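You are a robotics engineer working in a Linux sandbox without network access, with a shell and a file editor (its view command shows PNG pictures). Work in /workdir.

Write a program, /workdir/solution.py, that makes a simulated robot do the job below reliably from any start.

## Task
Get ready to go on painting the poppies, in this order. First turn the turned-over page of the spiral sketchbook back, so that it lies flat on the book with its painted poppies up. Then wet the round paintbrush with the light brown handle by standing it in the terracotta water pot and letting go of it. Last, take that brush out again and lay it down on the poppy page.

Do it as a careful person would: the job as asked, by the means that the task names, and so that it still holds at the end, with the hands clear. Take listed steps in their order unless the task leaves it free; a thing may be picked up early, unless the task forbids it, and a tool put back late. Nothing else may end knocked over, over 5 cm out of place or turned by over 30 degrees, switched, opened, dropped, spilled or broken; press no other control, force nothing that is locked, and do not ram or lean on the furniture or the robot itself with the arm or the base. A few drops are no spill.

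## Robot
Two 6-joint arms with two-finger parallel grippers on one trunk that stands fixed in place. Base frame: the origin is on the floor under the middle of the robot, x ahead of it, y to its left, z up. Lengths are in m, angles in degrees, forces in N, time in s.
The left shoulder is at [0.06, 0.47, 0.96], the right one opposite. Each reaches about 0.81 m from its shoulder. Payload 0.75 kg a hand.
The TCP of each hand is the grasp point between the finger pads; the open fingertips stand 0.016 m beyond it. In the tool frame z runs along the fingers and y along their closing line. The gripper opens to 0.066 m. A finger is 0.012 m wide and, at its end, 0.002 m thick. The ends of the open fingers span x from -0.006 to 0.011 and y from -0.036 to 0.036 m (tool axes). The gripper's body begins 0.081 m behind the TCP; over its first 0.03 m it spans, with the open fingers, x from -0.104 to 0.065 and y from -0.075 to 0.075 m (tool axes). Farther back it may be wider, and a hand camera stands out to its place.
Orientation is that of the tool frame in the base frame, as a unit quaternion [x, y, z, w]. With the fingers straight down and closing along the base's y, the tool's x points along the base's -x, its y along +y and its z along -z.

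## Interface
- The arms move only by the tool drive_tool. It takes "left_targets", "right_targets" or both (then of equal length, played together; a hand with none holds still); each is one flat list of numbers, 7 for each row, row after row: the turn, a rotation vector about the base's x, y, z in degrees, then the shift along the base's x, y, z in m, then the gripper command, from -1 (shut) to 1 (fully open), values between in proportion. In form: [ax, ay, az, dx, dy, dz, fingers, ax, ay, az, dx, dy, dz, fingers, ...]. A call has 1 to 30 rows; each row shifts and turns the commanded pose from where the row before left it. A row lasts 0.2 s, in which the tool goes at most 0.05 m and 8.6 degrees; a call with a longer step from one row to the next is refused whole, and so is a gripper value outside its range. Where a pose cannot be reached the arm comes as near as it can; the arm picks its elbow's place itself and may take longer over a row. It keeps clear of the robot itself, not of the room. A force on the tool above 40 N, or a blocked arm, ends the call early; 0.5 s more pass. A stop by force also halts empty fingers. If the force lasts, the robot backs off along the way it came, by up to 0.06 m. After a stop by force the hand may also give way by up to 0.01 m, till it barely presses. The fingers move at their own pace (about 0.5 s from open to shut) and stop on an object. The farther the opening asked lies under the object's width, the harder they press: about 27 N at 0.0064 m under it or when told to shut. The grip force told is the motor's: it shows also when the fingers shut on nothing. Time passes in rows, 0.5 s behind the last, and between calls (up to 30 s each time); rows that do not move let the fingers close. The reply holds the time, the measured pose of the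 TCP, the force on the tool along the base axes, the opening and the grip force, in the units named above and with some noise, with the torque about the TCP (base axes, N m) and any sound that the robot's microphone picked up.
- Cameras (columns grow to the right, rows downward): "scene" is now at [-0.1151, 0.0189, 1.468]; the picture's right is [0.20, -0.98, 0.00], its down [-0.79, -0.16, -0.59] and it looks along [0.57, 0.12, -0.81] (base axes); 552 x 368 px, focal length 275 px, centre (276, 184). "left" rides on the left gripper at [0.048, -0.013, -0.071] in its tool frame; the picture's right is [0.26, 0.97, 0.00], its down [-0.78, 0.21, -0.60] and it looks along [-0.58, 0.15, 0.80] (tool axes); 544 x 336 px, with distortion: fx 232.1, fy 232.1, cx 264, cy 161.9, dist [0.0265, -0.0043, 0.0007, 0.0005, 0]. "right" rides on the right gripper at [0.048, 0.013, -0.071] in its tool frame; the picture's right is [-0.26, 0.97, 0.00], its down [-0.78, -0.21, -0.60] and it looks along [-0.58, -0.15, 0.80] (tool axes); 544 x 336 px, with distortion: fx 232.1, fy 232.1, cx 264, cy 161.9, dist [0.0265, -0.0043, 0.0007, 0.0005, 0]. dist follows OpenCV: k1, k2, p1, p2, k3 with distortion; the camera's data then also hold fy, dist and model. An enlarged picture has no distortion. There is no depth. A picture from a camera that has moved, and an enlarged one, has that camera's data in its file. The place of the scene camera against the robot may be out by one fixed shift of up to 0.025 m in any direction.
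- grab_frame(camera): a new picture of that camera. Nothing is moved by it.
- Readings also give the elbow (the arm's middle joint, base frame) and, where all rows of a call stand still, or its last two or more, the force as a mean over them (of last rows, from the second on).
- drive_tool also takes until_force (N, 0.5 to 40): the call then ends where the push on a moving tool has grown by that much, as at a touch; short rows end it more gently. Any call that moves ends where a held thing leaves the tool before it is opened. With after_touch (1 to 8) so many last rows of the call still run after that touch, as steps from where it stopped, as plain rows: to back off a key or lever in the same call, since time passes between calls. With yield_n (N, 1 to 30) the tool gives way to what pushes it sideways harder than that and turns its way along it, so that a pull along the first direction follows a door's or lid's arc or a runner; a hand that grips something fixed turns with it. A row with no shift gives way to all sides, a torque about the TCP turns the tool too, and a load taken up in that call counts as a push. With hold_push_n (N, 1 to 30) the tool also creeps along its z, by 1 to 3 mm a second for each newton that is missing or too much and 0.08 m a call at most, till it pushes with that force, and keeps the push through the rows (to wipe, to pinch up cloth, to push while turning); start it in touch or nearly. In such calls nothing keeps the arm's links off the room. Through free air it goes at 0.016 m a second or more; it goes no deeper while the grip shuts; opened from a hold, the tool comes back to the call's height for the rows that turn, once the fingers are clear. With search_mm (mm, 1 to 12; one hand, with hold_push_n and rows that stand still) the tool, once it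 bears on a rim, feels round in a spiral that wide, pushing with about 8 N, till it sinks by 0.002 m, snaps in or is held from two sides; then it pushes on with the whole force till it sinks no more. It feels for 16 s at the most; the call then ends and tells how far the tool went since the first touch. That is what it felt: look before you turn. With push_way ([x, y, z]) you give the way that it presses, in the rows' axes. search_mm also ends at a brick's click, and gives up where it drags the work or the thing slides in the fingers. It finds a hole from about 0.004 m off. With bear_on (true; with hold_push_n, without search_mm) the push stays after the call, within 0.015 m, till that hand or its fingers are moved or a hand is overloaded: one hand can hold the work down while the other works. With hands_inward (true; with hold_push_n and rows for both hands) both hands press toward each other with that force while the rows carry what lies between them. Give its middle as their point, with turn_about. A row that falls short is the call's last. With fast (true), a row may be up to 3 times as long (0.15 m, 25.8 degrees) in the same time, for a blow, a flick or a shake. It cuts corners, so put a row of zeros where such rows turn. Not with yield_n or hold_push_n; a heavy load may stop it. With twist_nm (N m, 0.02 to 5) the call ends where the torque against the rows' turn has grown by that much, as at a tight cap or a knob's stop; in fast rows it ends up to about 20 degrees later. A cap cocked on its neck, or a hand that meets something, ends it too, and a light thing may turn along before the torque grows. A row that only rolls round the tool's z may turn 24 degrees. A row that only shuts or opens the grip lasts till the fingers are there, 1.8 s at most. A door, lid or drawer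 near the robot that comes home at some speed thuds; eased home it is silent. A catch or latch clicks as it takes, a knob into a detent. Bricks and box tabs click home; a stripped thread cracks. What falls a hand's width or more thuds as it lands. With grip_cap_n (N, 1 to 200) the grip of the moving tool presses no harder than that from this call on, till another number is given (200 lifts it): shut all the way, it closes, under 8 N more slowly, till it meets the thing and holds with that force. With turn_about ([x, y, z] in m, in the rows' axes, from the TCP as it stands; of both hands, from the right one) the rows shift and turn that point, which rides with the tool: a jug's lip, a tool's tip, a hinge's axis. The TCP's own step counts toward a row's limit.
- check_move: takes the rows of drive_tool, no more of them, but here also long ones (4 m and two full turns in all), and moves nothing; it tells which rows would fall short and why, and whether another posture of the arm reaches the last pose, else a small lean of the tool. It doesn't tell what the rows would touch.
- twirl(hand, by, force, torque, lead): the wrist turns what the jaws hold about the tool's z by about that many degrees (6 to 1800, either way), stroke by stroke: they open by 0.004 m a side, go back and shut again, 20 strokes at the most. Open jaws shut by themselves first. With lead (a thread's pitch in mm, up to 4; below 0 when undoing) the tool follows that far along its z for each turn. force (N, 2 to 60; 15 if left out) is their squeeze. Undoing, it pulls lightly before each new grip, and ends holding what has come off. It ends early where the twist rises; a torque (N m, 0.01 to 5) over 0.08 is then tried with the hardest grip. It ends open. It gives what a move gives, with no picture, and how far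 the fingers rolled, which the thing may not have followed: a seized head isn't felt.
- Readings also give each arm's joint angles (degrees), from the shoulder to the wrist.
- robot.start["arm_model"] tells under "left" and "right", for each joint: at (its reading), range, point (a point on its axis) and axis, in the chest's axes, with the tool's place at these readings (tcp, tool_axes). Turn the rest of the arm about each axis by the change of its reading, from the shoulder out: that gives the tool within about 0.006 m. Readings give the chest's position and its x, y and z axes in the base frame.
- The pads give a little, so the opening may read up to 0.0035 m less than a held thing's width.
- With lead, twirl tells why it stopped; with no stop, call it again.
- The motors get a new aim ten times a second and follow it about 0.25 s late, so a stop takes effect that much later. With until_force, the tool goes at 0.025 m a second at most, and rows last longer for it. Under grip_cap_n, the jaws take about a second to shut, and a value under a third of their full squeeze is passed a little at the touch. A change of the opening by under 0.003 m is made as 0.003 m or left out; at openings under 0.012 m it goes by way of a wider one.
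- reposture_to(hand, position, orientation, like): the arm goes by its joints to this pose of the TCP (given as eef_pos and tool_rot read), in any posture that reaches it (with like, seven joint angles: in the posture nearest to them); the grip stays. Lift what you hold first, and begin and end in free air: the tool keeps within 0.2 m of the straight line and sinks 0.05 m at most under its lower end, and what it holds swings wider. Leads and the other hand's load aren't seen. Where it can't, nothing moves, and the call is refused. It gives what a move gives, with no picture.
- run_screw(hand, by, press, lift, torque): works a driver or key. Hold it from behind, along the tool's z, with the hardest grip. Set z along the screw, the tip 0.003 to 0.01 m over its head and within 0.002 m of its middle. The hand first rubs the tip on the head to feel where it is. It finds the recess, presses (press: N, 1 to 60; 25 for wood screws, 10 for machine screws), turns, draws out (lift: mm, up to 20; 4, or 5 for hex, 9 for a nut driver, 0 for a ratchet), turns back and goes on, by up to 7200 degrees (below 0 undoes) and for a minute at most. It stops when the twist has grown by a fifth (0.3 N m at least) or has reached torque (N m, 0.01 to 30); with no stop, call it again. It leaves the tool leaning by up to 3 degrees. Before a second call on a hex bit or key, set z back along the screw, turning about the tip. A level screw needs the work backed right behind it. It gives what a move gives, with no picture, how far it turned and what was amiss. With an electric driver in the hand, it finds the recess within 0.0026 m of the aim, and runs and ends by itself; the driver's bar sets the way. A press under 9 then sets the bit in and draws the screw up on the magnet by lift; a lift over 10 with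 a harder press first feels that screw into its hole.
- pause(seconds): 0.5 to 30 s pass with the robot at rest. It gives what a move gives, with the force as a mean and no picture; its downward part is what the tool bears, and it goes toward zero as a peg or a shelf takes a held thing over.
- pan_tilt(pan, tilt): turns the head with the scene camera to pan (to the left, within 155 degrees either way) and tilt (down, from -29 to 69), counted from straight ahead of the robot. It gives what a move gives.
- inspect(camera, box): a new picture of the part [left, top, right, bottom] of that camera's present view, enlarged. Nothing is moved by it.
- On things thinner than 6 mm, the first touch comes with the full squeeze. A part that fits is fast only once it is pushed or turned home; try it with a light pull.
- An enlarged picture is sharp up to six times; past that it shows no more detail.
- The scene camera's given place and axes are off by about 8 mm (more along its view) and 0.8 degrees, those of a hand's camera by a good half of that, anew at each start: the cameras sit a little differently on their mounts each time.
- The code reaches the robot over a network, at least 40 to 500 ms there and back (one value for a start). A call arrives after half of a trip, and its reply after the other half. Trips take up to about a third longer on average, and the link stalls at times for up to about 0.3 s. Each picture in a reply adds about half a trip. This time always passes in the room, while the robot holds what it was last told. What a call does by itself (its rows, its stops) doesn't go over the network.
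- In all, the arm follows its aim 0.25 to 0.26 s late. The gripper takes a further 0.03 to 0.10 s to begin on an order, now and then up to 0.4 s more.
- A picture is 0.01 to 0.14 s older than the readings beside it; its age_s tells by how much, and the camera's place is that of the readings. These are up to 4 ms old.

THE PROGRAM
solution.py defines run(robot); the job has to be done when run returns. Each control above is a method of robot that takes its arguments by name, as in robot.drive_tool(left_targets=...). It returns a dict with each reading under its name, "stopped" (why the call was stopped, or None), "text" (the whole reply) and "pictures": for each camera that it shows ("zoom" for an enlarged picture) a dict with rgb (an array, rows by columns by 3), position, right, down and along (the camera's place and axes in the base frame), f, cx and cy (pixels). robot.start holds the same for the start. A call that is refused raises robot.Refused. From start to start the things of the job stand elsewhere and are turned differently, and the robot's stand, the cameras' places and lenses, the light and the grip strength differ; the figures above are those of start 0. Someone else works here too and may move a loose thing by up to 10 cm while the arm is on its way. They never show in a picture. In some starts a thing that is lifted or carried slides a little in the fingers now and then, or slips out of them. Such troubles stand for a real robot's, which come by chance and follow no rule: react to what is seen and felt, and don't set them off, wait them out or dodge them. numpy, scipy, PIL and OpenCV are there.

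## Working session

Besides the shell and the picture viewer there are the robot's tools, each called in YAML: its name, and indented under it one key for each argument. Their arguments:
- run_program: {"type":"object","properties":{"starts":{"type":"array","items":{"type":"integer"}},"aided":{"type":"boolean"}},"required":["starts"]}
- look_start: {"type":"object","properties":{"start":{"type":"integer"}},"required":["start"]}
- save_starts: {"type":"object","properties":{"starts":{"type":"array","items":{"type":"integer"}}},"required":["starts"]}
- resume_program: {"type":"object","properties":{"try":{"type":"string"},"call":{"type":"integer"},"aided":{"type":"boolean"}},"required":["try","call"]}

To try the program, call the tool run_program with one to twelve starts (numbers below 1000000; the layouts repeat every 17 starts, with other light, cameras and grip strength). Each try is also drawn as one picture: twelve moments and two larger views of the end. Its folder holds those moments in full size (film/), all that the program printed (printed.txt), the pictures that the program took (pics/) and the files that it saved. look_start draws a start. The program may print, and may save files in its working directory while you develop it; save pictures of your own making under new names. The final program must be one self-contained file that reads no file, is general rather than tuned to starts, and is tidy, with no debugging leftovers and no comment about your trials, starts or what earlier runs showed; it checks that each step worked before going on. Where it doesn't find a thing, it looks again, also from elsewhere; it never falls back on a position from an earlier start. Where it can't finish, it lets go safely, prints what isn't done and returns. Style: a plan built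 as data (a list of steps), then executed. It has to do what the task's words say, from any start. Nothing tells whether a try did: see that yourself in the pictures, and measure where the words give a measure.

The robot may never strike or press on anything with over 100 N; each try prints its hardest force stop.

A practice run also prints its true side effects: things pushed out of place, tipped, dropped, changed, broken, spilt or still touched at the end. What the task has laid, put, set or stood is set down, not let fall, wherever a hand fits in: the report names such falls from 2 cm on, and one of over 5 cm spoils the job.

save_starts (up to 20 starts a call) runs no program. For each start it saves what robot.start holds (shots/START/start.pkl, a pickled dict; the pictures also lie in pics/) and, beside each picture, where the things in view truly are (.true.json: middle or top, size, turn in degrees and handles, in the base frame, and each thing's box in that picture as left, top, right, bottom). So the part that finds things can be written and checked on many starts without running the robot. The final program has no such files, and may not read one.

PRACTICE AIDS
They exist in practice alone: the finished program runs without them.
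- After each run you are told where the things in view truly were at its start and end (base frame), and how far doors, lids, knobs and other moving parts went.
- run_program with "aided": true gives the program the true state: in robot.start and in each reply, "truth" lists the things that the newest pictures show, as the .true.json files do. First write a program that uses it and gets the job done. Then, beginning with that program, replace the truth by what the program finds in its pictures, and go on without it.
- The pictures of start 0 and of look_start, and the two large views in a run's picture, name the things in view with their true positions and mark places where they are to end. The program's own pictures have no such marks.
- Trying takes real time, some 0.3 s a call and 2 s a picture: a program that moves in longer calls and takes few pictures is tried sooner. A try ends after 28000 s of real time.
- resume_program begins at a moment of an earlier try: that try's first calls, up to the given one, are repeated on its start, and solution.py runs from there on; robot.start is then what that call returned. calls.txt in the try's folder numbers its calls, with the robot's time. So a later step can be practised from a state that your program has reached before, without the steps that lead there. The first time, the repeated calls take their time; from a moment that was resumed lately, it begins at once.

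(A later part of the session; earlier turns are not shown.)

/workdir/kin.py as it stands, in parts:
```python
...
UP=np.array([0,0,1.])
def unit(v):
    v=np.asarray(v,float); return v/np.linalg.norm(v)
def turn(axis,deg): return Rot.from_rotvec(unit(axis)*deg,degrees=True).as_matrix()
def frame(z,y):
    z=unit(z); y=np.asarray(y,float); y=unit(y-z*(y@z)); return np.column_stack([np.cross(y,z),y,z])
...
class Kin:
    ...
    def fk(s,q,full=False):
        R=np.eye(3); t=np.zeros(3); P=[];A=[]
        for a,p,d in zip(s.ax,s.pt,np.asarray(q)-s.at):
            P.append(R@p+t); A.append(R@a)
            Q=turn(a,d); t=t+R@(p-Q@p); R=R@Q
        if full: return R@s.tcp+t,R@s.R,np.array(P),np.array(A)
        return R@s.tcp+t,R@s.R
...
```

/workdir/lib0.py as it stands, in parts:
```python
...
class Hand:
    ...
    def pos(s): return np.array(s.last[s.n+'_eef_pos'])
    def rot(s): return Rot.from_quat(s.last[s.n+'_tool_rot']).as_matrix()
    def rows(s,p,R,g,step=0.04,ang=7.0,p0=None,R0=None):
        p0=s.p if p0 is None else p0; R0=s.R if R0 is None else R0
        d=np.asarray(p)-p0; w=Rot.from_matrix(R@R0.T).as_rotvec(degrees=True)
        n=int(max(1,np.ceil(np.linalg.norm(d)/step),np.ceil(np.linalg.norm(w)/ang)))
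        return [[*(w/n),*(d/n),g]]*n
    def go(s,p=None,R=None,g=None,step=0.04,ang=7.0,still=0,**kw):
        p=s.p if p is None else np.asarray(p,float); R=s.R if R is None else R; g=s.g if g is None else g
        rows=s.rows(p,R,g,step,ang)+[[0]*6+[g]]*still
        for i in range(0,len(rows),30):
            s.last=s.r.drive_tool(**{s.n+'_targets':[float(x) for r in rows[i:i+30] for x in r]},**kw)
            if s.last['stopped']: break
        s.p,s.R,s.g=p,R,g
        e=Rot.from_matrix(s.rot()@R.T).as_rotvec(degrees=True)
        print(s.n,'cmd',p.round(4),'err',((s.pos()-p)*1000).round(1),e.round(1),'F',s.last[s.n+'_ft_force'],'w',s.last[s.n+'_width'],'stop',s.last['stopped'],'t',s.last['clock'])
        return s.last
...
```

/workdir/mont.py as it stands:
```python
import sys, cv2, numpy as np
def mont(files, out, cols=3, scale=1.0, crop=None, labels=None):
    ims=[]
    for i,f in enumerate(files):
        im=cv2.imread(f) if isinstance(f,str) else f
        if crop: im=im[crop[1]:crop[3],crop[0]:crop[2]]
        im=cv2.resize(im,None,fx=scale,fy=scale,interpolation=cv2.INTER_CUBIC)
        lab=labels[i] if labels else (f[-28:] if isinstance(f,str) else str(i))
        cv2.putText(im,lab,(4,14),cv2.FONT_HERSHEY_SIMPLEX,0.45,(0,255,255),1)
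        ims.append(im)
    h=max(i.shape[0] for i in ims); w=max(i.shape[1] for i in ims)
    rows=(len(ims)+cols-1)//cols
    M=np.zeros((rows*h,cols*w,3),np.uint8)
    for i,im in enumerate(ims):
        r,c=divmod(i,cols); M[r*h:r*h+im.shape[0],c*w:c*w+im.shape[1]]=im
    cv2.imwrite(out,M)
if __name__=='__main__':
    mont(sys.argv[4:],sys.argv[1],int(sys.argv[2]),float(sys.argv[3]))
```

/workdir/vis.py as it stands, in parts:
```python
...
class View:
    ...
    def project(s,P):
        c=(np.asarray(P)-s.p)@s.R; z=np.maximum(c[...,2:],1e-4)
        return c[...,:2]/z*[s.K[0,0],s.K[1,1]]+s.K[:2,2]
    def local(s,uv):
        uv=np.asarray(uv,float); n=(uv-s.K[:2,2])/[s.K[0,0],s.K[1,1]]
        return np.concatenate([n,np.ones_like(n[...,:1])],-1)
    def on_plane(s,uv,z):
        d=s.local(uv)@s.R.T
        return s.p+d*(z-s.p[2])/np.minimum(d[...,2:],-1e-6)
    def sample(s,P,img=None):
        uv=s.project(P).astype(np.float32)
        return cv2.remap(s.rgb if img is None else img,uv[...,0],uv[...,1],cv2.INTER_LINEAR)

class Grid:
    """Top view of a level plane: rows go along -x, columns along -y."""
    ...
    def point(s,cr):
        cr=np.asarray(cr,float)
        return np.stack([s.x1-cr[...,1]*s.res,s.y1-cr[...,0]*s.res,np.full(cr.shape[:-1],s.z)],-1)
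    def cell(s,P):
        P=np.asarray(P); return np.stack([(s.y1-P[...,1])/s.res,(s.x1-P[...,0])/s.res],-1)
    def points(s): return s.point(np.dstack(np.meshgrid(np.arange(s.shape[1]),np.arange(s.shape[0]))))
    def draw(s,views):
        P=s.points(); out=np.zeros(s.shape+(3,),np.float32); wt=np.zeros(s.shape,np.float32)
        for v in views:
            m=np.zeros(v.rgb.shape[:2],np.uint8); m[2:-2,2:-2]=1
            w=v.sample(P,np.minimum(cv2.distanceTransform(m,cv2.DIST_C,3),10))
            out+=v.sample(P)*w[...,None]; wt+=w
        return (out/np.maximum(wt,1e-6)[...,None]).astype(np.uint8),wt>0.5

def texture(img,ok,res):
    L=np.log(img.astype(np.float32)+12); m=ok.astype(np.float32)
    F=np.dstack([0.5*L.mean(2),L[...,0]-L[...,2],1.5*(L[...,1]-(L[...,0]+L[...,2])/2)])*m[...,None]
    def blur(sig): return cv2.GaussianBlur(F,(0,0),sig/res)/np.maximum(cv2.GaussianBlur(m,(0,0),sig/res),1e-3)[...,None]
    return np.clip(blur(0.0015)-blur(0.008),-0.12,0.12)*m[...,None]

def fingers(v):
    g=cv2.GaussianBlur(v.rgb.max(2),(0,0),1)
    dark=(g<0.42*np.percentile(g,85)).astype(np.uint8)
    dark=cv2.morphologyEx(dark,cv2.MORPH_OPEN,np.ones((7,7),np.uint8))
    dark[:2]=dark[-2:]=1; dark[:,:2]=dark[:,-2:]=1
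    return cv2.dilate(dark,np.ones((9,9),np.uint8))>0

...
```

View /workdir/view/a.png

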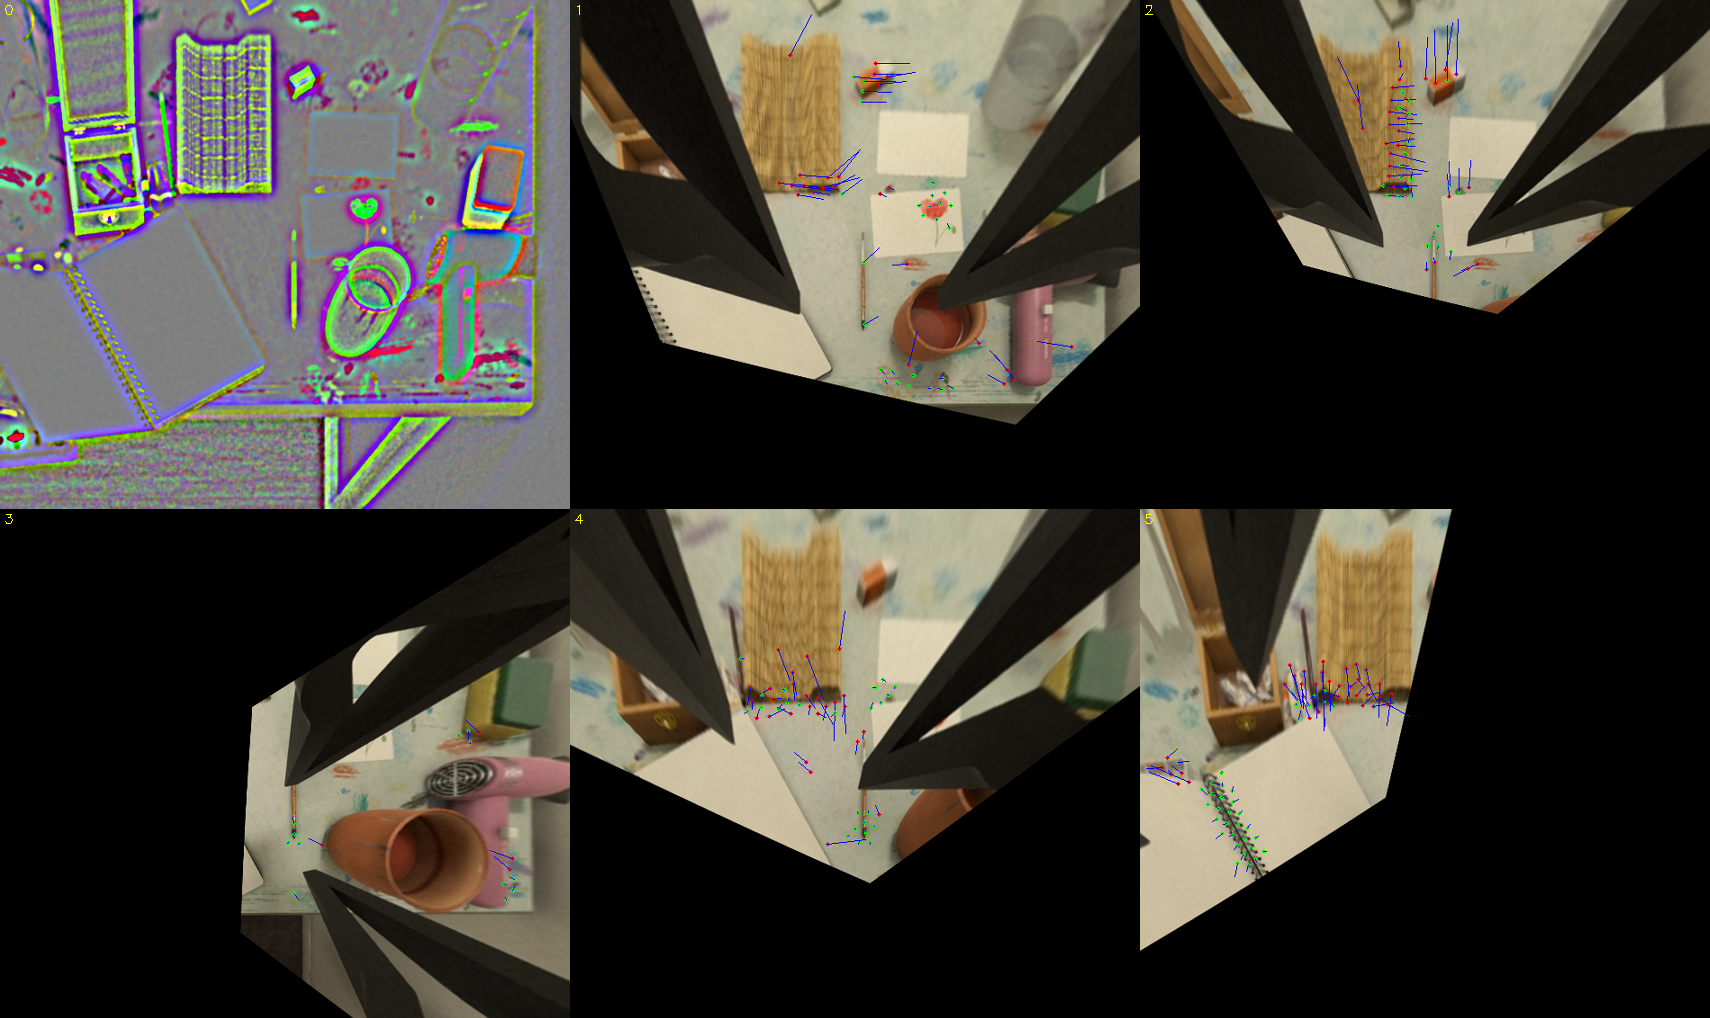

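```bash
cd /workdir; cat >> vis.py <<'E'

def disk(r):
    r=max(int(round(r)),1); return cv2.getStructuringElement(cv2.MORPH_ELLIPSE,(2*r+1,2*r+1))
def tones(img):
    """log brightness, red against blue, green against both"""
    L=np.log(img.astype(np.float32)+8)
    return np.stack([L.mean(-1),L[...,0]-L[...,2],L[...,1]-(L[...,0]+L[...,2])/2],-1)
class Map:
    def __init__(s,tiles,G):
        s.G=G; s.img,s.ok=G.draw(tiles); res=G.res
        s.tex=texture(s.img,s.ok,res)
        T=tones(cv2.GaussianBlur(s.img,(0,0),1))
        bright=s.ok&(T[...,0]>np.percentile(T[...,0][s.ok],45))
        s.table=np.median(T[bright],0); D=T-s.table
        odd=((D[...,0]<-0.5)|(D[...,1]>0.35)|(D[...,2]<-0.14)).astype(np.uint8)
        odd=cv2.morphologyEx(odd,cv2.MORPH_CLOSE,disk(0.003/res))
        core=cv2.morphologyEx(odd,cv2.MORPH_OPEN,disk(0.011/res))
        n,lab=cv2.connectedComponents(odd)
        s.things=np.isin(lab,np.unique(lab[core>0]))|~s.ok
    def marks(s,avoid,half=0.018):
        h=s.h=int(half/s.G.res)
        free=cv2.dilate((s.things|avoid).astype(np.uint8),np.ones((2*h+3,2*h+3),np.uint8),borderValue=1)==0
        free[:h+1]=free[-h-1:]=False; free[:,:h+1]=free[:,-h-1:]=False
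        c=np.sqrt(np.maximum(sum(cv2.cornerMinEigenVal(np.ascontiguousarray(s.tex[...,k]),h) for k in range(3)),0))*free
        pts=[]
        while len(pts)<700:
            _,m,_,(x,y)=cv2.minMaxLoc(c)
            if m<1e-3: break
            cv2.circle(c,(x,y),h,0,-1); pts.append((x,y))
        s.cells=np.array(pts)
    def match(s,v,radius):
        G=s.G; P=G.points(); img=v.sample(P); h=s.h; r=int(radius/G.res)
        seen=(v.sample(P,(~fingers(v)).astype(np.uint8)*255)>250)&((P-v.p)@v.R[:,2]>0.02)
        d=np.linalg.norm(P-v.p,axis=2); seen&=d*d/(v.p[2]-G.z)/v.K[0,0]<0.007
        T=texture(img,seen,G.res)
        inner=cv2.blur(seen.astype(np.float32),(2*h+1,2*h+1),borderType=cv2.BORDER_CONSTANT)>0.9
        near=cv2.dilate(inner.astype(np.uint8),disk(r/2))>0
        out=[]; sub=lambda a,b,c:0.5*(a-c)/min(a-2*b+c,-1e-6)
        for k,(x,y) in enumerate(s.cells):
            if not near[y,x]: continue
            y0,x0=max(y-h-r,0),max(x-h-r,0)
            S=cv2.matchTemplate(T[y0:y+h+r+1,x0:x+h+r+1],s.tex[y-h:y+h+1,x-h:x+h+1],cv2.TM_CCOEFF_NORMED)
            ok=inner[y0+h:y0+h+S.shape[0],x0+h:x0+h+S.shape[1]]
            _,m,_,(i,j)=cv2.minMaxLoc(S,ok.astype(np.uint8))
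            if m<0.55 or not(0<i<S.shape[1]-1 and 0<j<S.shape[0]-1) or m<S[j-1:j+2,i-1:i+2].max(): continue
            out.append([k,x0+h+i+sub(*S[j,i-1:i+2]),y0+h+j+sub(*S[j-1:j+2,i]),m])
        out=np.array(out).reshape(-1,4)
        return v.project(G.point(out[:,1:3])),G.point(s.cells[out[:,0].astype(int)]),out[:,3]
def register(M,v,show=None):
    s=''; z=M.G.z
    for rad,tol in((0.06,0.008),(0.015,0.003),(0.006,0.002)):
        uv,P,m=M.match(v,rad)
        if len(P)<6: return None
        H,inl=cv2.estimateAffine2D(v.on_plane(uv,z)[:,:2].astype(np.float32),P[:,:2].astype(np.float32),method=cv2.RANSAC,ransacReprojThreshold=tol*1.5); inl=inl.ravel()>0
        def err(x):
            v.R=Rot.from_rotvec(x[:3]).as_matrix()@v.R0; v.p=v.p0+x[3:]
            return v.project(P)-uv
        x=np.r_[Rot.from_matrix(v.R@v.R0.T).as_rotvec(),v.p-v.p0]
        for it in range(2):
            o=least_squares(lambda x:np.r_[(err(x)[inl]/(tol*250)).ravel(),x[:3]/0.08,x[3:]/0.03],x,loss='cauchy'); x=o.x
            e=np.linalg.norm(err(x),axis=1); inl=e<tol*600
        s+=f' {inl.sum()}/{len(P)} {np.sqrt(np.mean(e[inl]**2)):.2f}'
    v.uv,v.P,v.note,v.x=uv[inl],P[inl],s,x
    if show is not None:
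        G=M.G; im=v.sample(G.points())[...,::-1].copy()
        for a,b,i in zip(G.cell(v.on_plane(uv,z)),G.cell(P),inl):
            cv2.circle(im,tuple(a.astype(int)),2,(0,255,0) if i else (0,0,255),-1); cv2.line(im,tuple(a.astype(int)),tuple((a+(b-a)*15).astype(int)),(255,0,0),1)
        show.append(im)
    return True
E
cat > t3.py <<'E'
import pickle,sys,time
from vis import *
from mont import mont
np.set_printoptions(precision=4,suppress=True,linewidth=170)
d=pickle.load(open(f'runs/004_start{sys.argv[1]}/log.pkl','rb'))
tiles=[View(p) for k,p,_ in d['log'] if k=='tile']; hands=[(View(p),r) for k,p,r in d['log'] if k=='hand']
piv=np.array([t for t in d['start']['truth'] if t['name']=='poppy page'][0]['pivot'])
G=Grid(0.3,1.3,-0.75,0.3,0.75,0.0015)
M=Map(tiles,G); P=G.points()-piv; ax=unit([.88,.48,0]); u=np.array([ax[1],-ax[0],0])
M.marks((abs(P@ax)<0.19)&(P@u<0.245))
im=M.img[...,::-1].copy(); im[M.things]//=3
for c in M.cells: cv2.circle(im,tuple(c),2,(0,0,255),-1)
ims=[im]; out=[]
for v,r in hands:
    t=time.time()
    if not register(M,v,ims): print('fail'); ims.append(im*0); continue
    tcp=np.array(r['right_eef_pos']); E=v.R@v.R0.T
    print(tcp,'rot',np.degrees(v.x[:3]).round(1),'tcp',((v.p+E@(tcp-v.p0)-tcp)*1000).round(1),v.note,round(time.time()-t,1))
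    out.append((v,r))
pickle.dump((out,tiles,d['start']),open(f'reg{sys.argv[1]}.pkl','wb'))
mont([ims[k] for k in (0,2,5,6,7,11)],'view/a.png',3,0.8)
E
for s in 0 12 7 2; do python3 t3.py $s; echo; done
```

```text
[ 0.4121 -0.4021  1.0012] rot [-2.4 -0.1  1.3] tcp [14.7 -5.3 -9.3]  209/234 0.86 204/221 0.45 201/209 0.42 1.0
[ 0.4178 -0.2212  1.0004] rot [-2.2 -1.   1.1] tcp [15.2 -6.  -8.8]  246/262 1.05 224/233 0.55 204/220 0.41 1.0
[ 0.5467 -0.3487  0.969 ] rot [-2.3 -0.3  1.3] tcp [14.1 -3.3 -6.6]  189/221 1.10 166/194 0.45 160/175 0.34 1.0
[ 0.4984 -0.2242  0.8973] rot [-2.1 -0.8  1.5] tcp [13.5 -5.4 -7.4]  155/167 1.12 133/149 0.49 128/144 0.41 0.8
[ 0.5479 -0.2124  0.8607] rot [-2.2 -0.8  1.6] tcp [13.7 -2.7 -4.5]  107/120 1.17 91/103 0.48 89/98 0.44 0.7
[ 0.4959 -0.2024  0.8732] rot [-1.7 -0.9  1.3] tcp [  9.  -10.9  -7.1]  66/75 1.16 56/68 0.48 53/64 0.37 0.6
[ 0.4957 -0.2047  0.8643] rot [-2.8  1.2  0.6] tcp [ 11.6  -4.7 -10.8]  11/19 1.30 10/14 0.56 9/13 0.28 0.4
[ 0.4975 -0.2042  0.9486] rot [-1.8 -1.   0.8] tcp [ 10.5 -10.6  -7.7]  111/124 1.07 103/115 0.49 100/110 0.41 0.7
[ 0.4976 -0.3328  0.9402] rot [-2.2 -0.7  1.9] tcp [15.   3.9 -3.3]  129/153 0.97 118/134 0.42 114/124 0.34 0.8
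[ 0.4999 -0.3329  0.9716] rot [-1.9 -0.6  2.4] tcp [11.9  4.9  0.1]  50/71 1.32 41/50 0.43 40/41 0.36 0.5
[ 0.4172 -0.1568  0.8995] rot [-1.9 -2.2  2.4] tcp [ 9.5  3.6 -6. ]  37/46 1.17 26/30 0.57 22/28 0.30 0.4
[ 0.4179 -0.1562  0.9006] rot [-1.8 -1.3  2.1] tcp [15.3  1.  -2.8]  60/66 1.05 62/67 0.55 61/66 0.49 0.6
[ 0.3304 -0.0045  0.9675] rot [-1.5 -1.7  1.8] tcp [14.  -1.1  2. ]  49/59 0.79 44/47 0.49 40/42 0.39 0.5
[0.2711 0.0943 0.9469] rot [-0.5 -2.3  1.2] tcp [ 8.2  2.4 -1.9]  9/12 0.51 7/7 0.37 7/7 0.34 0.4
[ 0.4174 -0.2222  0.9908] rot [-2.2 -1.2  1.2] tcp [15.7 -4.5 -8.1]  166/180 0.91 147/156 0.56 136/148 0.43 0.9

[ 0.4646 -0.4499  0.9999] rot [2.2 0.5 3.3] tcp [ -5.2 -13.3  -2.7]  167/200 1.07 172/183 0.62 159/174 0.46 0.9
[ 0.4667 -0.2721  1.0006] rot [1.8 1.6 3.6] tcp [-10.  -14.4  -3.5]  165/175 0.76 191/201 0.50 184/195 0.42 1.0
[ 0.5943 -0.3987  0.9675] rot [1.1 0.9 3.2] tcp [ -4.2 -13.6  -2.5]  152/176 1.26 141/165 0.43 138/149 0.38 0.9
[ 0.5473 -0.2733  0.8989] rot [2.  1.4 3.3] tcp [ -6.7 -15.9  -4.5]  90/97 1.03 112/123 0.58 101/112 0.45 0.7
[ 0.5989 -0.2616  0.8624] rot [0.9 1.5 2.8] tcp [ -6.6 -17.2  -4.6]  57/69 1.00 70/80 0.46 68/76 0.38 0.6
[ 0.5466 -0.251   0.8746] rot [2.9 1.7 3.5] tcp [ -4.  -18.6  -1.1]  39/48 1.54 36/45 0.46 35/44 0.42 0.5
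[ 0.5467 -0.2538  0.8638] rot [2.1 0.7 2.6] tcp [ -3.7 -26.4  -0.8]  31/36 1.62 28/34 0.44 24/30 0.27 0.4
[ 0.5486 -0.2538  0.9475] rot [2.9 1.7 4.2] tcp [ -5.7 -18.2  -0.5]  72/84 1.26 64/76 0.49 60/72 0.37 0.6
[ 0.5499 -0.3817  0.9384] rot [-0.4  0.7  1.5] tcp [ -3.5 -19.2  -4.5]  112/129 0.99 113/121 0.57 106/116 0.40 0.7
[ 0.5513 -0.3838  0.9663] rot [-1.3  0.5  0.3] tcp [ -1.  -24.4  -5.2]  71/86 1.07 68/79 0.40 67/70 0.34 0.6
[ 0.4678 -0.2061  0.8959] rot [-0.9  0.9  1.3] tcp [ -7.6 -22.5  -4.6]  40/42 1.01 40/42 0.63 35/41 0.47 0.4
[ 0.4664 -0.205   0.8961] rot [-0.8  1.   1.4] tcp [ -5.1 -21.   -3.2]  36/47 0.87 37/45 0.56 36/38 0.53 0.5
[ 0.379  -0.0567  0.9643] rot [-1.1  1.   1.9] tcp [-13.5 -23.   -5.9]  23/37 1.19 46/50 0.42 45/47 0.36 0.5
[0.32   0.0436 0.944 ] rot [-1.7  0.4  1.2] tcp [-15.9 -26.2 -11.6]  12/24 0.63 35/38 0.39 26/30 0.32 0.5
[ 0.4676 -0.2733  0.9955] rot [1.8 1.7 3.6] tcp [-10.9 -15.2  -4.2]  140/151 0.81 163/170 0.49 160/167 0.44 0.9

[ 0.4128 -0.4511  0.9975] rot [ 0.8 -0.8 -1.3] tcp [-13.9   7.8 -14. ]  176/190 0.80 166/175 0.39 163/169 0.35 0.9
[ 0.4169 -0.2721  0.9991] rot [ 1.3 -0.2 -1.1] tcp [-14.1   4.7 -13.8]  175/192 0.74 187/195 0.43 183/189 0.37 0.9
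[ 0.5449 -0.3997  0.9668] rot [ 0.9 -0.6 -1.3] tcp [-14.2   5.3  -9.7]  164/187 0.80 150/162 0.40 148/159 0.32 0.9
[ 0.4963 -0.2728  0.8988] rot [ 1.2 -0.4 -1.3] tcp [-13.8   2.6 -13. ]  115/123 0.81 118/125 0.47 110/116 0.38 0.7
[ 0.549  -0.2604  0.8645] rot [ 1.3 -0.4 -1.4] tcp [-13.    1.2  -9.7]  68/75 1.12 76/85 0.54 65/74 0.37 0.6
[ 0.496  -0.2523  0.8719] rot [ 2.  -0.1 -1.7] tcp [-20.7  -2.1  -8.9]  27/35 1.27 28/34 0.47 28/31 0.47 0.5
[ 0.4962 -0.2537  0.8644] rot [ 3.1  0.4 -2.2] tcp [-21.5   1.4  -7.2]  20/23 1.38 19/20 0.54 18/20 0.38 0.4
[ 0.4992 -0.2552  0.9481] rot [ 1.9 -0.4 -1. ] tcp [-23.2  -2.8 -10.8]  60/71 0.83 61/64 0.60 56/64 0.39 0.6
[ 0.4981 -0.383   0.9377] rot [ 0.9 -0.6 -1.7] tcp [-11.4   6.4  -4.9]  136/144 0.92 124/134 0.47 118/125 0.33 0.7
[ 0.5013 -0.3851  0.9627] rot [ 1.3 -0.2 -1.3] tcp [-12.6   6.   -2.8]  87/98 0.96 80/90 0.43 78/79 0.36 0.6
[ 0.4184 -0.2075  0.8951] rot [ 0.8 -0.2 -1.4] tcp [-10.4   7.7  -8.5]  33/41 0.91 32/34 0.54 30/33 0.40 0.4
[ 0.4169 -0.2065  0.8937] rot [ 1.4  0.4 -1.5] tcp [-10.9   3.6  -4.4]  34/46 0.88 33/39 0.52 32/35 0.47 0.5
[ 0.3302 -0.0567  0.9632] rot [ 1.2  1.  -1.2] tcp [-10.9   7.7  -5.4]  52/67 0.99 48/52 0.28 55/55 0.32 0.5
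[0.2697 0.0425 0.9387] rot [ 1.   1.1 -1.1] tcp [-15.3   8.9  -6. ]  25/31 0.47 32/32 0.23 36/36 0.26 0.5
[ 0.42   -0.2771  0.9919] rot [ 1.2 -0.2 -1.2] tcp [-13.8   5.7 -14.2]  144/162 0.80 149/159 0.48 143/151 0.37 0.9

[ 0.5145 -0.4507  0.9999] rot [ 0.2 -0.4  1.8] tcp [29.2  6.8  1. ]  193/217 1.07 178/200 0.47 172/183 0.41 0.9
[ 0.5173 -0.2712  0.9969] rot [ 0.3 -0.1  2. ] tcp [28.3  4.4  1.5]  209/226 0.89 201/217 0.57 189/203 0.50 0.9
[ 0.6466 -0.3968  0.9628] rot [-0.3 -0.2  1.7] tcp [29.   6.4  2.9]  180/207 1.26 158/187 0.54 149/167 0.36 0.9
[ 0.5968 -0.2712  0.8942] rot [ 0.2 -0.2  2. ] tcp [30.6  3.8  0.2]  128/135 1.06 118/136 0.53 111/125 0.40 0.7
[ 0.6473 -0.2625  0.8565] rot [-0.1  0.1  1.9] tcp [27.9  3.9  3.6]  82/97 1.15 72/87 0.45 70/79 0.40 0.6
[ 0.5969 -0.2505  0.8721] rot [0.8 0.1 1.7] tcp [31.9  0.7  3.1]  29/35 1.73 21/32 0.53 17/31 0.40 0.5
[ 0.595  -0.2542  0.8572] rot [0.6 2.3 0.7] tcp [32.6 -2.2  2.2]  19/23 1.54 20/23 0.88 16/22 0.59 0.4
[ 0.5987 -0.3812  0.9324] rot [-0.9 -0.4  1.2] tcp [27.7  4.7  1.7]  133/148 0.95 127/138 0.52 116/131 0.35 0.7
[ 0.5991 -0.3819  0.9633] rot [-1.3 -0.4  0.6] tcp [27.2  4.4  0.6]  84/98 1.12 72/90 0.35 72/75 0.33 0.6
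[ 0.5164 -0.2062  0.8986] rot [-0.7 -0.5  1.3] tcp [24.9  1.8  2.5]  49/60 1.00 46/49 0.58 42/48 0.44 0.4
[ 0.5157 -0.2059  0.8977] rot [-0.7 -0.2  1.4] tcp [27.   1.1  3.3]  49/58 0.83 48/54 0.59 49/52 0.49 0.5
[ 0.4276 -0.0546  0.9599] rot [-0.7 -0.6  1.5] tcp [24.8  0.1  0.5]  60/72 1.47 48/56 0.39 48/51 0.30 0.5
[0.3677 0.0438 0.9447] rot [-0.8 -1.2  1. ] tcp [20.2  0.5 -4.8]  39/48 0.84 33/37 0.26 33/33 0.31 0.5
[ 0.5167 -0.2719  0.9985] rot [ 0.2 -0.1  2. ] tcp [27.6  4.8  1.3]  186/199 1.08 174/195 0.55 164/176 0.46 1.0
```

View /workdir/view/a.png

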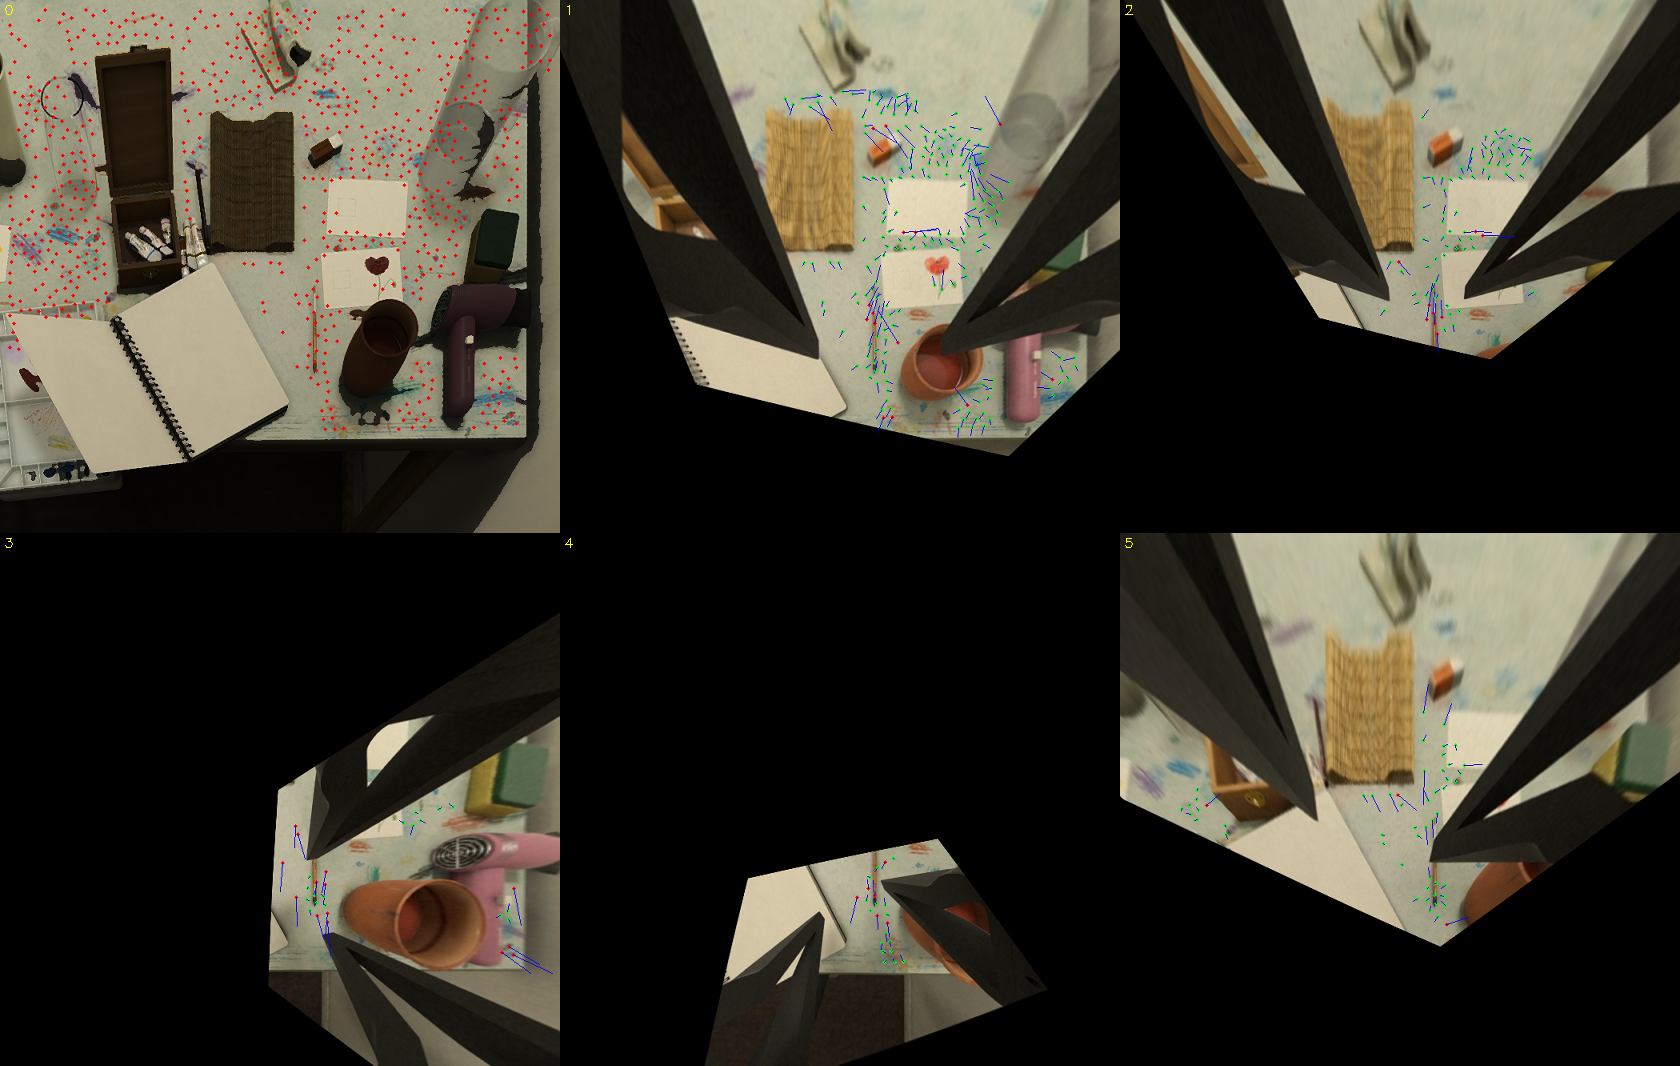

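```bash
cd /workdir; cat > t4.py <<'E'
import pickle,sys,time
from vis import *
np.set_printoptions(precision=1,suppress=True,linewidth=170)
def rv(w): return Rot.from_rotvec(w).as_matrix()
for S in (0,12,7,2):
    out,tiles,start=pickle.load(open(f'reg{S}.pkl','rb')); K=Kin(start,'right'); sc=tiles[0]
    data=[]
    for v,r in out:
        q=np.array(r['right_joint angles'])[K.k]; p,R,P,A=K.fk(q,True)
        data.append((v,np.array(r['right_eef_pos']),R,P,A,(v.P-sc.p0)@sc.R0))
    D=np.radians
    sig=np.r_[[D(2)]*6,[D(float(sys.argv[1]))]*3,[D(.5)]*3,[.004]*3,[D(.8)]*3,[.016]*3,.03]
    def pose(x,v,tcp,R,P,A,e):
        g=np.array([0,0,-1.]); dq=x[:6].copy()
        for n,j in enumerate((1,2,4)): dq[j]+=x[6+n]*np.cross(P[5]-P[j],g)@A[j]/(0.5,0.4,0.1)[n]
        w=A.T@dq+e[:3]; t=np.cross(A,tcp-P).T@dq+e[3:]; E=rv(w)
        v.R=E@rv(R@x[9:12])@v.R0; v.p=tcp+t+E@(v.p0-tcp+R@x[12:15]); return w,t
    def res(y,free,use):
        x=y[:len(sig)]*sig; o=[y]
        Rs=rv(x[15:18])@sc.R0; ps=sc.p0+x[18:21]
        for i,(v,tcp,R,P,A,loc) in enumerate(data):
            if i not in use: continue
            e=y[len(sig)+6*i:][:6]*np.r_[[D(.25)]*3,[.0015]*3] if free else np.zeros(6)
            pose(x,v,tcp,R,P,A,e); d=loc@Rs.T; X=ps+d*(0.75+x[21]-ps[2])/d[:,2:]
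            o.append((v.project(X)-v.uv).ravel()/0.6)
        return np.concatenate(o)
    n=len(data); al=range(n)
    o=least_squares(res,np.zeros(len(sig)+6*n),args=(1,al)); x=o.x[:len(sig)]*sig
    print(S,'dq',np.degrees(x[:6]),'sag',np.degrees(x[6:9]),'mount',np.degrees(x[9:12]),x[12:15]*1e3,'scene',np.degrees(x[15:18]),x[18:21]*1e3,'table',round(x[21]*1e3,1))
    e=o.x[len(sig):].reshape(-1,6)*np.r_[[.25]*3,[1.5]*3]; print('  view rms',np.sqrt((e**2).mean(0)).round(2).tolist(),'max',abs(e).max(0).round(2).tolist())
    print('  tcp err',np.array([pose(x,*d[:5],np.zeros(6))[1]*1e3 for d in data])[[0,2,4,6,8,10,12]].round(1).tolist())
    b=np.array([t for t in start['truth'] if t['name']=='round paintbrush'][0]['centre'])
    sc.R=rv(x[15:18])@sc.R0; sc.p=sc.p0+x[18:21]
    G=Grid(b[0]-.1,b[0]+.1,b[1]-.03,b[1]+.03,0.7535+x[21],0.0005)
    for t in tiles: t.R,t.p=sc.R,sc.p
    T=tones(G.draw(tiles)[0]); r=T[...,1]-np.median(T[...,1]); col=np.argmax(r[150:250].mean(0)); rows=np.nonzero(np.abs(T[:,col]-np.median(T,(0,1))).max(1)>0.25)[0]
    print('  brush ends - truth',(G.point([col,rows[0]])-b-[.082,0,0])*1e3,(G.point([col,rows[-1]])-b+[.082,0,0])*1e3)
E
python3 t4.py 0.001; python3 t4.py 1
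```

```text
0 dq [ 0.5  0.5 -0.4 -2.7  0.1 -0. ] sag [ 0. -0.  0.] mount [ 0.2  0.3 -0. ] [-5.1  0.6  2. ] scene [-0.3 -0.  -0.2] [-12.1  11.1  10.4] table 2.2
  view rms [0.1, 0.11, 0.2, 0.86, 0.44, 0.91] max [0.22, 0.35, 0.73, 1.73, 0.95, 2.54]
  tcp err [[3.0, -5.8, -0.7], [2.9, -3.7, -0.9], [3.1, -1.8, -0.9], [2.9, -1.8, -1.6], [2.8, 1.2, 0.4], [1.6, 3.4, 0.6], [2.1, 2.7, 1.4]]
  brush ends - truth [-0.  -3.5  2.7] [ 1.5 -3.5  2.7]
12 dq [ 0.5 -0.3  0.1  2.9  0.6 -3.4] sag [-0.  0.  0.] mount [ 0.3  0.4 -0.3] [-0.7  4.6  2.2] scene [0.3 0.3 0.3] [ 5.  24.7  5.2] table 3.4
  view rms [0.07, 0.09, 0.05, 0.45, 0.37, 0.69] max [0.13, 0.15, 0.11, 1.07, 0.93, 1.71]
  tcp err [[-3.1, 13.0, 1.7], [-4.2, 13.2, 1.4], [-6.9, 11.2, 0.9], [-6.5, 10.2, 1.6], [-3.6, 7.9, 0.5], [-5.6, 4.5, 0.1], [-9.3, 3.3, -0.7]]
  brush ends - truth [-8.5 16.5  3.9] [-6.5 16.5  3.9]
7 dq [-0.4 -0.1 -0.1  1.2 -1.   0.3] sag [-0.  0.  0.] mount [0.3 0.4 0. ] [-5.8 -0.9  6.2] scene [0.1 0.1 0.3] [12.6 -1.9 18.1] table 1.0
  view rms [0.11, 0.1, 0.17, 0.7, 0.49, 1.13] max [0.25, 0.23, 0.51, 2.02, 0.88, 3.04]
  tcp err [[3.8, 1.7, 0.6], [3.6, 0.7, 1.5], [3.4, 1.2, 1.2], [3.8, 1.2, 1.6], [3.2, -0.5, 2.6], [2.6, 1.3, 1.9], [1.4, 2.3, 1.3]]
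  brush ends - truth [-10.5   3.5   1.5] [3.  3.5 1.5]
2 dq [-0.3 -0.   0.7  0.6 -0.4 -1.7] sag [ 0. -0.  0.] mount [ 0.2 -0.2 -0.1] [-0.2  3.1 -1.7] scene [ 0.1  0.3 -0.4] [-25.4   2.1   2.7] table -4.6
  view rms [0.11, 0.2, 0.17, 0.72, 0.61, 0.91] max [0.33, 0.6, 0.5, 1.54, 1.38, 2.29]
  tcp err [[-1.1, -0.3, -3.3], [-0.6, -1.1, -3.5], [-0.8, -1.7, -3.6], [-1.3, -1.9, -3.3], [-1.8, -2.9, -3.5], [-1.3, -2.8, -3.3], [0.4, -2.6, -4.2]]
  brush ends - truth [-4.5 -3.  -4.1] [ 3.  -3.  -4.1]
0 dq [ 0.5  0.3 -0.2 -2.7  0.1 -0. ] sag [ 0.1 -0.2  0. ] mount [ 0.1  0.3 -0. ] [-5.1  0.6  1.9] scene [-0.3 -0.  -0.2] [-12.1  11.   10.4] table 2.3
  view rms [0.1, 0.1, 0.2, 0.87, 0.43, 0.9] max [0.22, 0.35, 0.73, 1.72, 0.95, 2.5]
  tcp err [[2.8, -5.8, -0.6], [2.8, -3.7, -0.8], [3.0, -1.9, -0.9], [2.7, -1.9, -1.5], [2.6, 1.1, 0.5], [1.5, 3.3, 0.7], [2.1, 2.6, 1.6]]
  brush ends - truth [-0.  -3.5  2.8] [ 1.  -3.5  2.8]
12 dq [ 0.4 -0.  -0.1  2.9  0.5 -3.4] sag [-0.2  0.1  0.2] mount [ 0.3  0.3 -0.3] [-0.7  4.7  3.1] scene [0.3 0.3 0.2] [ 5.7 25.4  3.8] table 1.9
  view rms [0.05, 0.06, 0.05, 0.47, 0.41, 0.69] max [0.1, 0.09, 0.11, 1.14, 1.03, 1.82]
  tcp err [[-2.4, 12.8, 1.1], [-3.9, 12.9, 0.9], [-6.6, 10.9, 0.5], [-6.2, 9.9, 1.2], [-3.5, 7.6, -0.3], [-5.4, 4.1, -0.6], [-9.0, 3.1, -1.4]]
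  brush ends - truth [-8.  16.   2.4] [-6.  16.   2.4]
7 dq [-0.5  0.5 -0.2  1.3 -1.1  0.2] sag [-0.4 -0.  -0. ] mount [0.3 0.3 0. ] [-5.6 -0.8  6.3] scene [0.1 0.1 0.3] [12.7 -1.4 17.9] table -0.1
  view rms [0.11, 0.1, 0.17, 0.71, 0.5, 1.11] max [0.26, 0.22, 0.51, 1.99, 0.93, 2.89]
  tcp err [[4.8, 1.7, -0.3], [4.4, 0.7, 0.9], [4.1, 1.3, 0.8], [4.6, 1.3, 1.0], [4.1, -0.5, 1.8], [3.3, 1.6, 1.0], [1.9, 2.9, 0.7]]
  brush ends - truth [-17.5   4.    0.4] [3.5 4.  0.4]
2 dq [-0.3 -0.1  0.9  0.6 -0.5 -1.7] sag [ 0.1 -0.4  0.3] mount [ 0.2 -0.2 -0.1] [-0.2  3.1 -1.2] scene [ 0.1  0.3 -0.4] [-25.1   2.4   2.3] table -5.0
  view rms [0.11, 0.19, 0.17, 0.74, 0.62, 0.89] max [0.31, 0.59, 0.51, 1.55, 1.38, 2.19]
  tcp err [[-0.8, -0.3, -3.1], [-0.5, -1.1, -3.5], [-0.7, -1.6, -3.6], [-1.2, -1.9, -3.3], [-1.9, -2.9, -3.5], [-1.4, -2.9, -3.3], [0.5, -2.6, -4.1]]
  brush ends - truth [-3.  -0.5 -4.5] [-2.  -0.5 -4.5]
```

```bash
cd /workdir; cat > t5.py <<'E'
import pickle
from vis import *
np.set_printoptions(precision=2,suppress=True,linewidth=170)
mounts={0:([.2,.3,0],[-5.1,.6,2.0]),12:([.3,.4,-.3],[-.7,4.6,2.2]),7:([.3,.4,0],[-5.8,-.9,6.2]),2:([.2,-.2,-.1],[-.2,3.1,-1.7])}
ims=[]
for S in mounts:
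    out,tiles,start=pickle.load(open(f'reg{S}.pkl','rb'))
    g=np.percentile([v.rgb.max(2)/np.percentile(v.rgb.max(2),85) for v,r in out],80,axis=0).astype(np.float32)
    G=cv2.resize(g,None,fx=4,fy=4,interpolation=cv2.INTER_CUBIC); ims.append(np.clip(G[280:680,600:1500]*255,0,255).astype(np.uint8))
    yy,xx=np.nonzero(G<0.6); uv=(np.c_[xx,yy]+.5)/4-.5
    cams=np.array([Rot.from_quat(r['right_tool_rot']).as_matrix().T@(v.p0-r['right_eef_pos']) for v,r in out]); print('cam',np.median(cams,0)*1e3,cams.std(0)*1e3)
    v,r=out[0]; R=Rot.from_quat(r['right_tool_rot']).as_matrix()
    Rc=Rot.from_rotvec(np.radians(mounts[S][0])).as_matrix()@R.T@v.R0; pc=np.median(cams,0)+np.array(mounts[S][1])/1e3
    for c,d,y in(((174,128),(0.3,-1),-.033),((346,86),(-1,-1),.033),((185,148),(1,-.1),-.033),((346,111),(-1,.3),.033)):
        n=np.linalg.norm(uv-c,axis=1)<45; p=uv[n][np.argmax(uv[n]@d)]; ray=Rc@v.local(p)
        print(S,p,(pc+ray*(y-pc[1])/ray[1])*1e3,(pc+ray*(0.016-pc[2])/ray[2])*1e3,r['right_width'])
cv2.imwrite('view/a.png',np.vstack([np.hstack(ims[:2]),np.hstack(ims[2:])])[::2,::2])
E
python3 t5.py
cat kin.py > solution.py; sed -n '/^class Hand/,$p' lib0.py | sed 's/^        print(s.n/        0 and print(s.n/' >> solution.py; cat >> solution.py <<'E'
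import pickle
def run(robot):
    L=Hand(robot,'left'); R=Hand(robot,'right'); D=frame([0,0,-1],[0,1,0]); log=[]
    L.go([0.30,0.50,1.15],D); robot.pan_tilt(pan=-8,tilt=45)
    pic=robot.grab_frame(camera='scene')['pictures']['scene']; p=np.array([0.50,-0.08,0.98]); d=unit(p-pic['position'])
    z=unit(np.cross(d,UP)); z=-z if z[1]<0 else z
    dn=unit(np.cross(d,z)); dn=dn if dn[2]<0 else -dn
    for Rm,g in ((frame(turn(d,60)@dn if (turn(d,60)@dn)[1]>0 else turn(d,-60)@dn,-d),0),):
        for RR,g in ((Rm,1),(turn(Rm[:,2],-90)@Rm,1),(turn(Rm[:,2],-90)@Rm,-0.2)):
            R.go(p+0.05*RR[:,2],RR,g=g,still=3)
            c=np.array([pic['right'],pic['down'],pic['along']])@(p-pic['position']); u,v=c[:2]/c[2]*pic['f']+[276,184]
            r=robot.inspect(camera='scene',box=[int(u-66),int(v-44),int(u+66),int(v+44)]); log.append((r['pictures']['zoom'],R.pos(),R.rot()))
    pickle.dump(log,open('log.pkl','wb'))
E
```

```text
cam [ 48.46  12.27 -70.93] [0.5  0.36 0.28]
0 [173.88 128.12] [ 10.19 -33.    12.75] [  8.87 -34.83  16.  ] 0.0659
0 [345.12  86.38] [10.51 33.   11.29] [ 8.59 34.18 16.  ] 0.0659
0 [185.12 147.88] [  0.41 -33.    13.  ] [ -1.16 -34.68  16.  ] 0.0659
0 [345.38 110.88] [ 0.39 33.   12.93] [-1.23 33.76 16.  ] 0.0659
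cam [ 48.73  12.95 -70.93] [0.5  0.45 0.29]
12 [171.88 141.12] [  8.49 -33.    14.44] [  7.75 -33.95  16.  ] 0.066
12 [332.12 102.62] [ 9.89 33.   12.43] [ 8.22 33.68 16.  ] 0.066
12 [182.38 158.88] [ -1.14 -33.    14.66] [ -1.93 -33.81  16.  ] 0.066
12 [333.12 125.62] [-0.9 33.  14.5] [-1.78 33.28 16.  ] 0.066
cam [ 47.58  13.12 -70.61] [0.37 0.33 0.18]
7 [176.88 127.88] [  8.11 -33.    18.4 ] [  9.08 -31.69  16.  ] 0.066
7 [351.62  83.88] [11.58 33.   10.14] [ 9.2  34.63 16.  ] 0.066
7 [187.88 147.88] [ -1.8  -33.    18.48] [ -0.5  -31.65  16.  ] 0.066
7 [351.88 109.88] [ 1.97 33.   11.13] [-0.6  34.34 16.  ] 0.066
cam [ 48.1   11.92 -70.94] [0.46 0.46 0.23]
2 [181.12 126.12] [  9.72 -33.    18.25] [ 10.67 -31.81  16.  ] 0.066
2 [333.88  89.12] [10.13 33.   16.56] [10.36 32.89 16.  ] 0.066
2 [190.88 143.62] [  0.08 -33.    18.56] [  1.42 -31.65  16.  ] 0.066
2 [334.62 111.62] [-0.73 33.   18.83] [ 0.78 32.44 16.  ] 0.066
```

run_program:
  starts: [0]

```text
start 0: the program ran to its end; ended at 15 s after 9 calls; force stops 0; side effects: none; picture: runs/005_start0/film.png
truly, at the start (base frame, m): poppy page middle [0.387, 0.155, 0.811], turned to 152.0 degrees (shut 0.0, open 160.0); round paintbrush middle [0.552, -0.24, 0.753], turned -90.0 degrees; terracotta water pot middle [0.398, -0.291, 0.795], turned -100.0 degrees; sketchbook middle [0.484, -0.022, 0.761], turned -61.0 degrees; palette lid middle [0.416, 0.262, 0.754], turned -84.0 degrees; paint palette middle [0.417, 0.267, 0.765], turned -84.0 degrees
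truly, at the end (base frame, m): poppy page middle [0.387, 0.155, 0.811], turned to 152.0 degrees (shut 0.0, open 160.0); round paintbrush middle [0.552, -0.24, 0.753], turned -90.0 degrees; terracotta water pot middle [0.398, -0.291, 0.795], turned -100.0 degrees; sketchbook middle [0.484, -0.022, 0.761], turned -61.0 degrees; violet paint tube middle [0.662, 0.075, 0.76], turned 6.0 degrees; tube cap middle [0.686, 0.031, 0.76], turned -174.0 degrees; orange paint tube middle [0.687, 0.005, 0.754], turned -82.0 degrees; zinc white paint tube middle [0.683, 0.058, 0.759], turned -174.0 degrees; lemon yellow paint tube middle [0.702, -0.006, 0.757], turned -80.0 degrees; tube cap middle [0.658, 0.113, 0.762], turned 6.0 degrees; mauve paint tube middle [0.698, 0.055, 0.767], turned -51.0 degrees; deep yellow paint tube middle [0.707, -0.023, 0.755], turned -75.0 degrees; tube cap middle [0.704, 0.033, 0.76], turned 97.0 degrees; cobalt blue paint tube middle [0.689, 0.078, 0.765], turned -41.0 degrees; wooden paint box middle [0.699, 0.074, 0.765], turned -84.0 degrees; tube cap middle [0.723, 0.011, 0.756], turned -82.0 degrees
truly, parts that move: poppy page turns from 0 (shut) to 160 (open) degrees: 152 at the start, 152 to 152 on the way, 152 at the end; wooden paint box lid turns from 0 (shut) to 112 (open) degrees: 112 at the start, 112 to 112 on the way, 112 at the end; bamboo slats turns from 100 (shut) to 0 (open) degrees: 100.2 at the start, 100.2 to 100.2 on the way, 100.2 at the end
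```

```bash
cd /workdir; cat > t6.py <<'E'
import pickle
from vis import *
from mont import mont
log=pickle.load(open('runs/005_start0/log.pkl','rb')); ims=[]
for k,(pic,p,R) in enumerate(log):
    v=View(pic); v.R=Rot.from_rotvec(np.radians([-.3,0,-.2])).as_matrix()@v.R0; v.p=v.p0+[-.0121-.002,.0111,.0104]
    a,b=np.meshgrid(np.arange(-.12,.12,.0005),np.arange(-.2,.04,.0005))
    P=p+a[...,None]*R[:,0 if k==0 else 1]+b[...,None]*R[:,2]
    im=(255*(v.sample(P)/255.)**0.6).astype(np.uint8)[...,::-1].copy()
    for i in range(0,480,40):
        cv2.line(im,(i,0),(i,479),(0,255,255) if i==240 else (255,120,0),1); cv2.line(im,(0,i),(479,i),(0,255,255) if i==400 else (255,120,0),1)
    ims.append(im)
mont(ims,'view/a.png',3,1.1)
E
python3 t6.py
```

```text
(no output)
```

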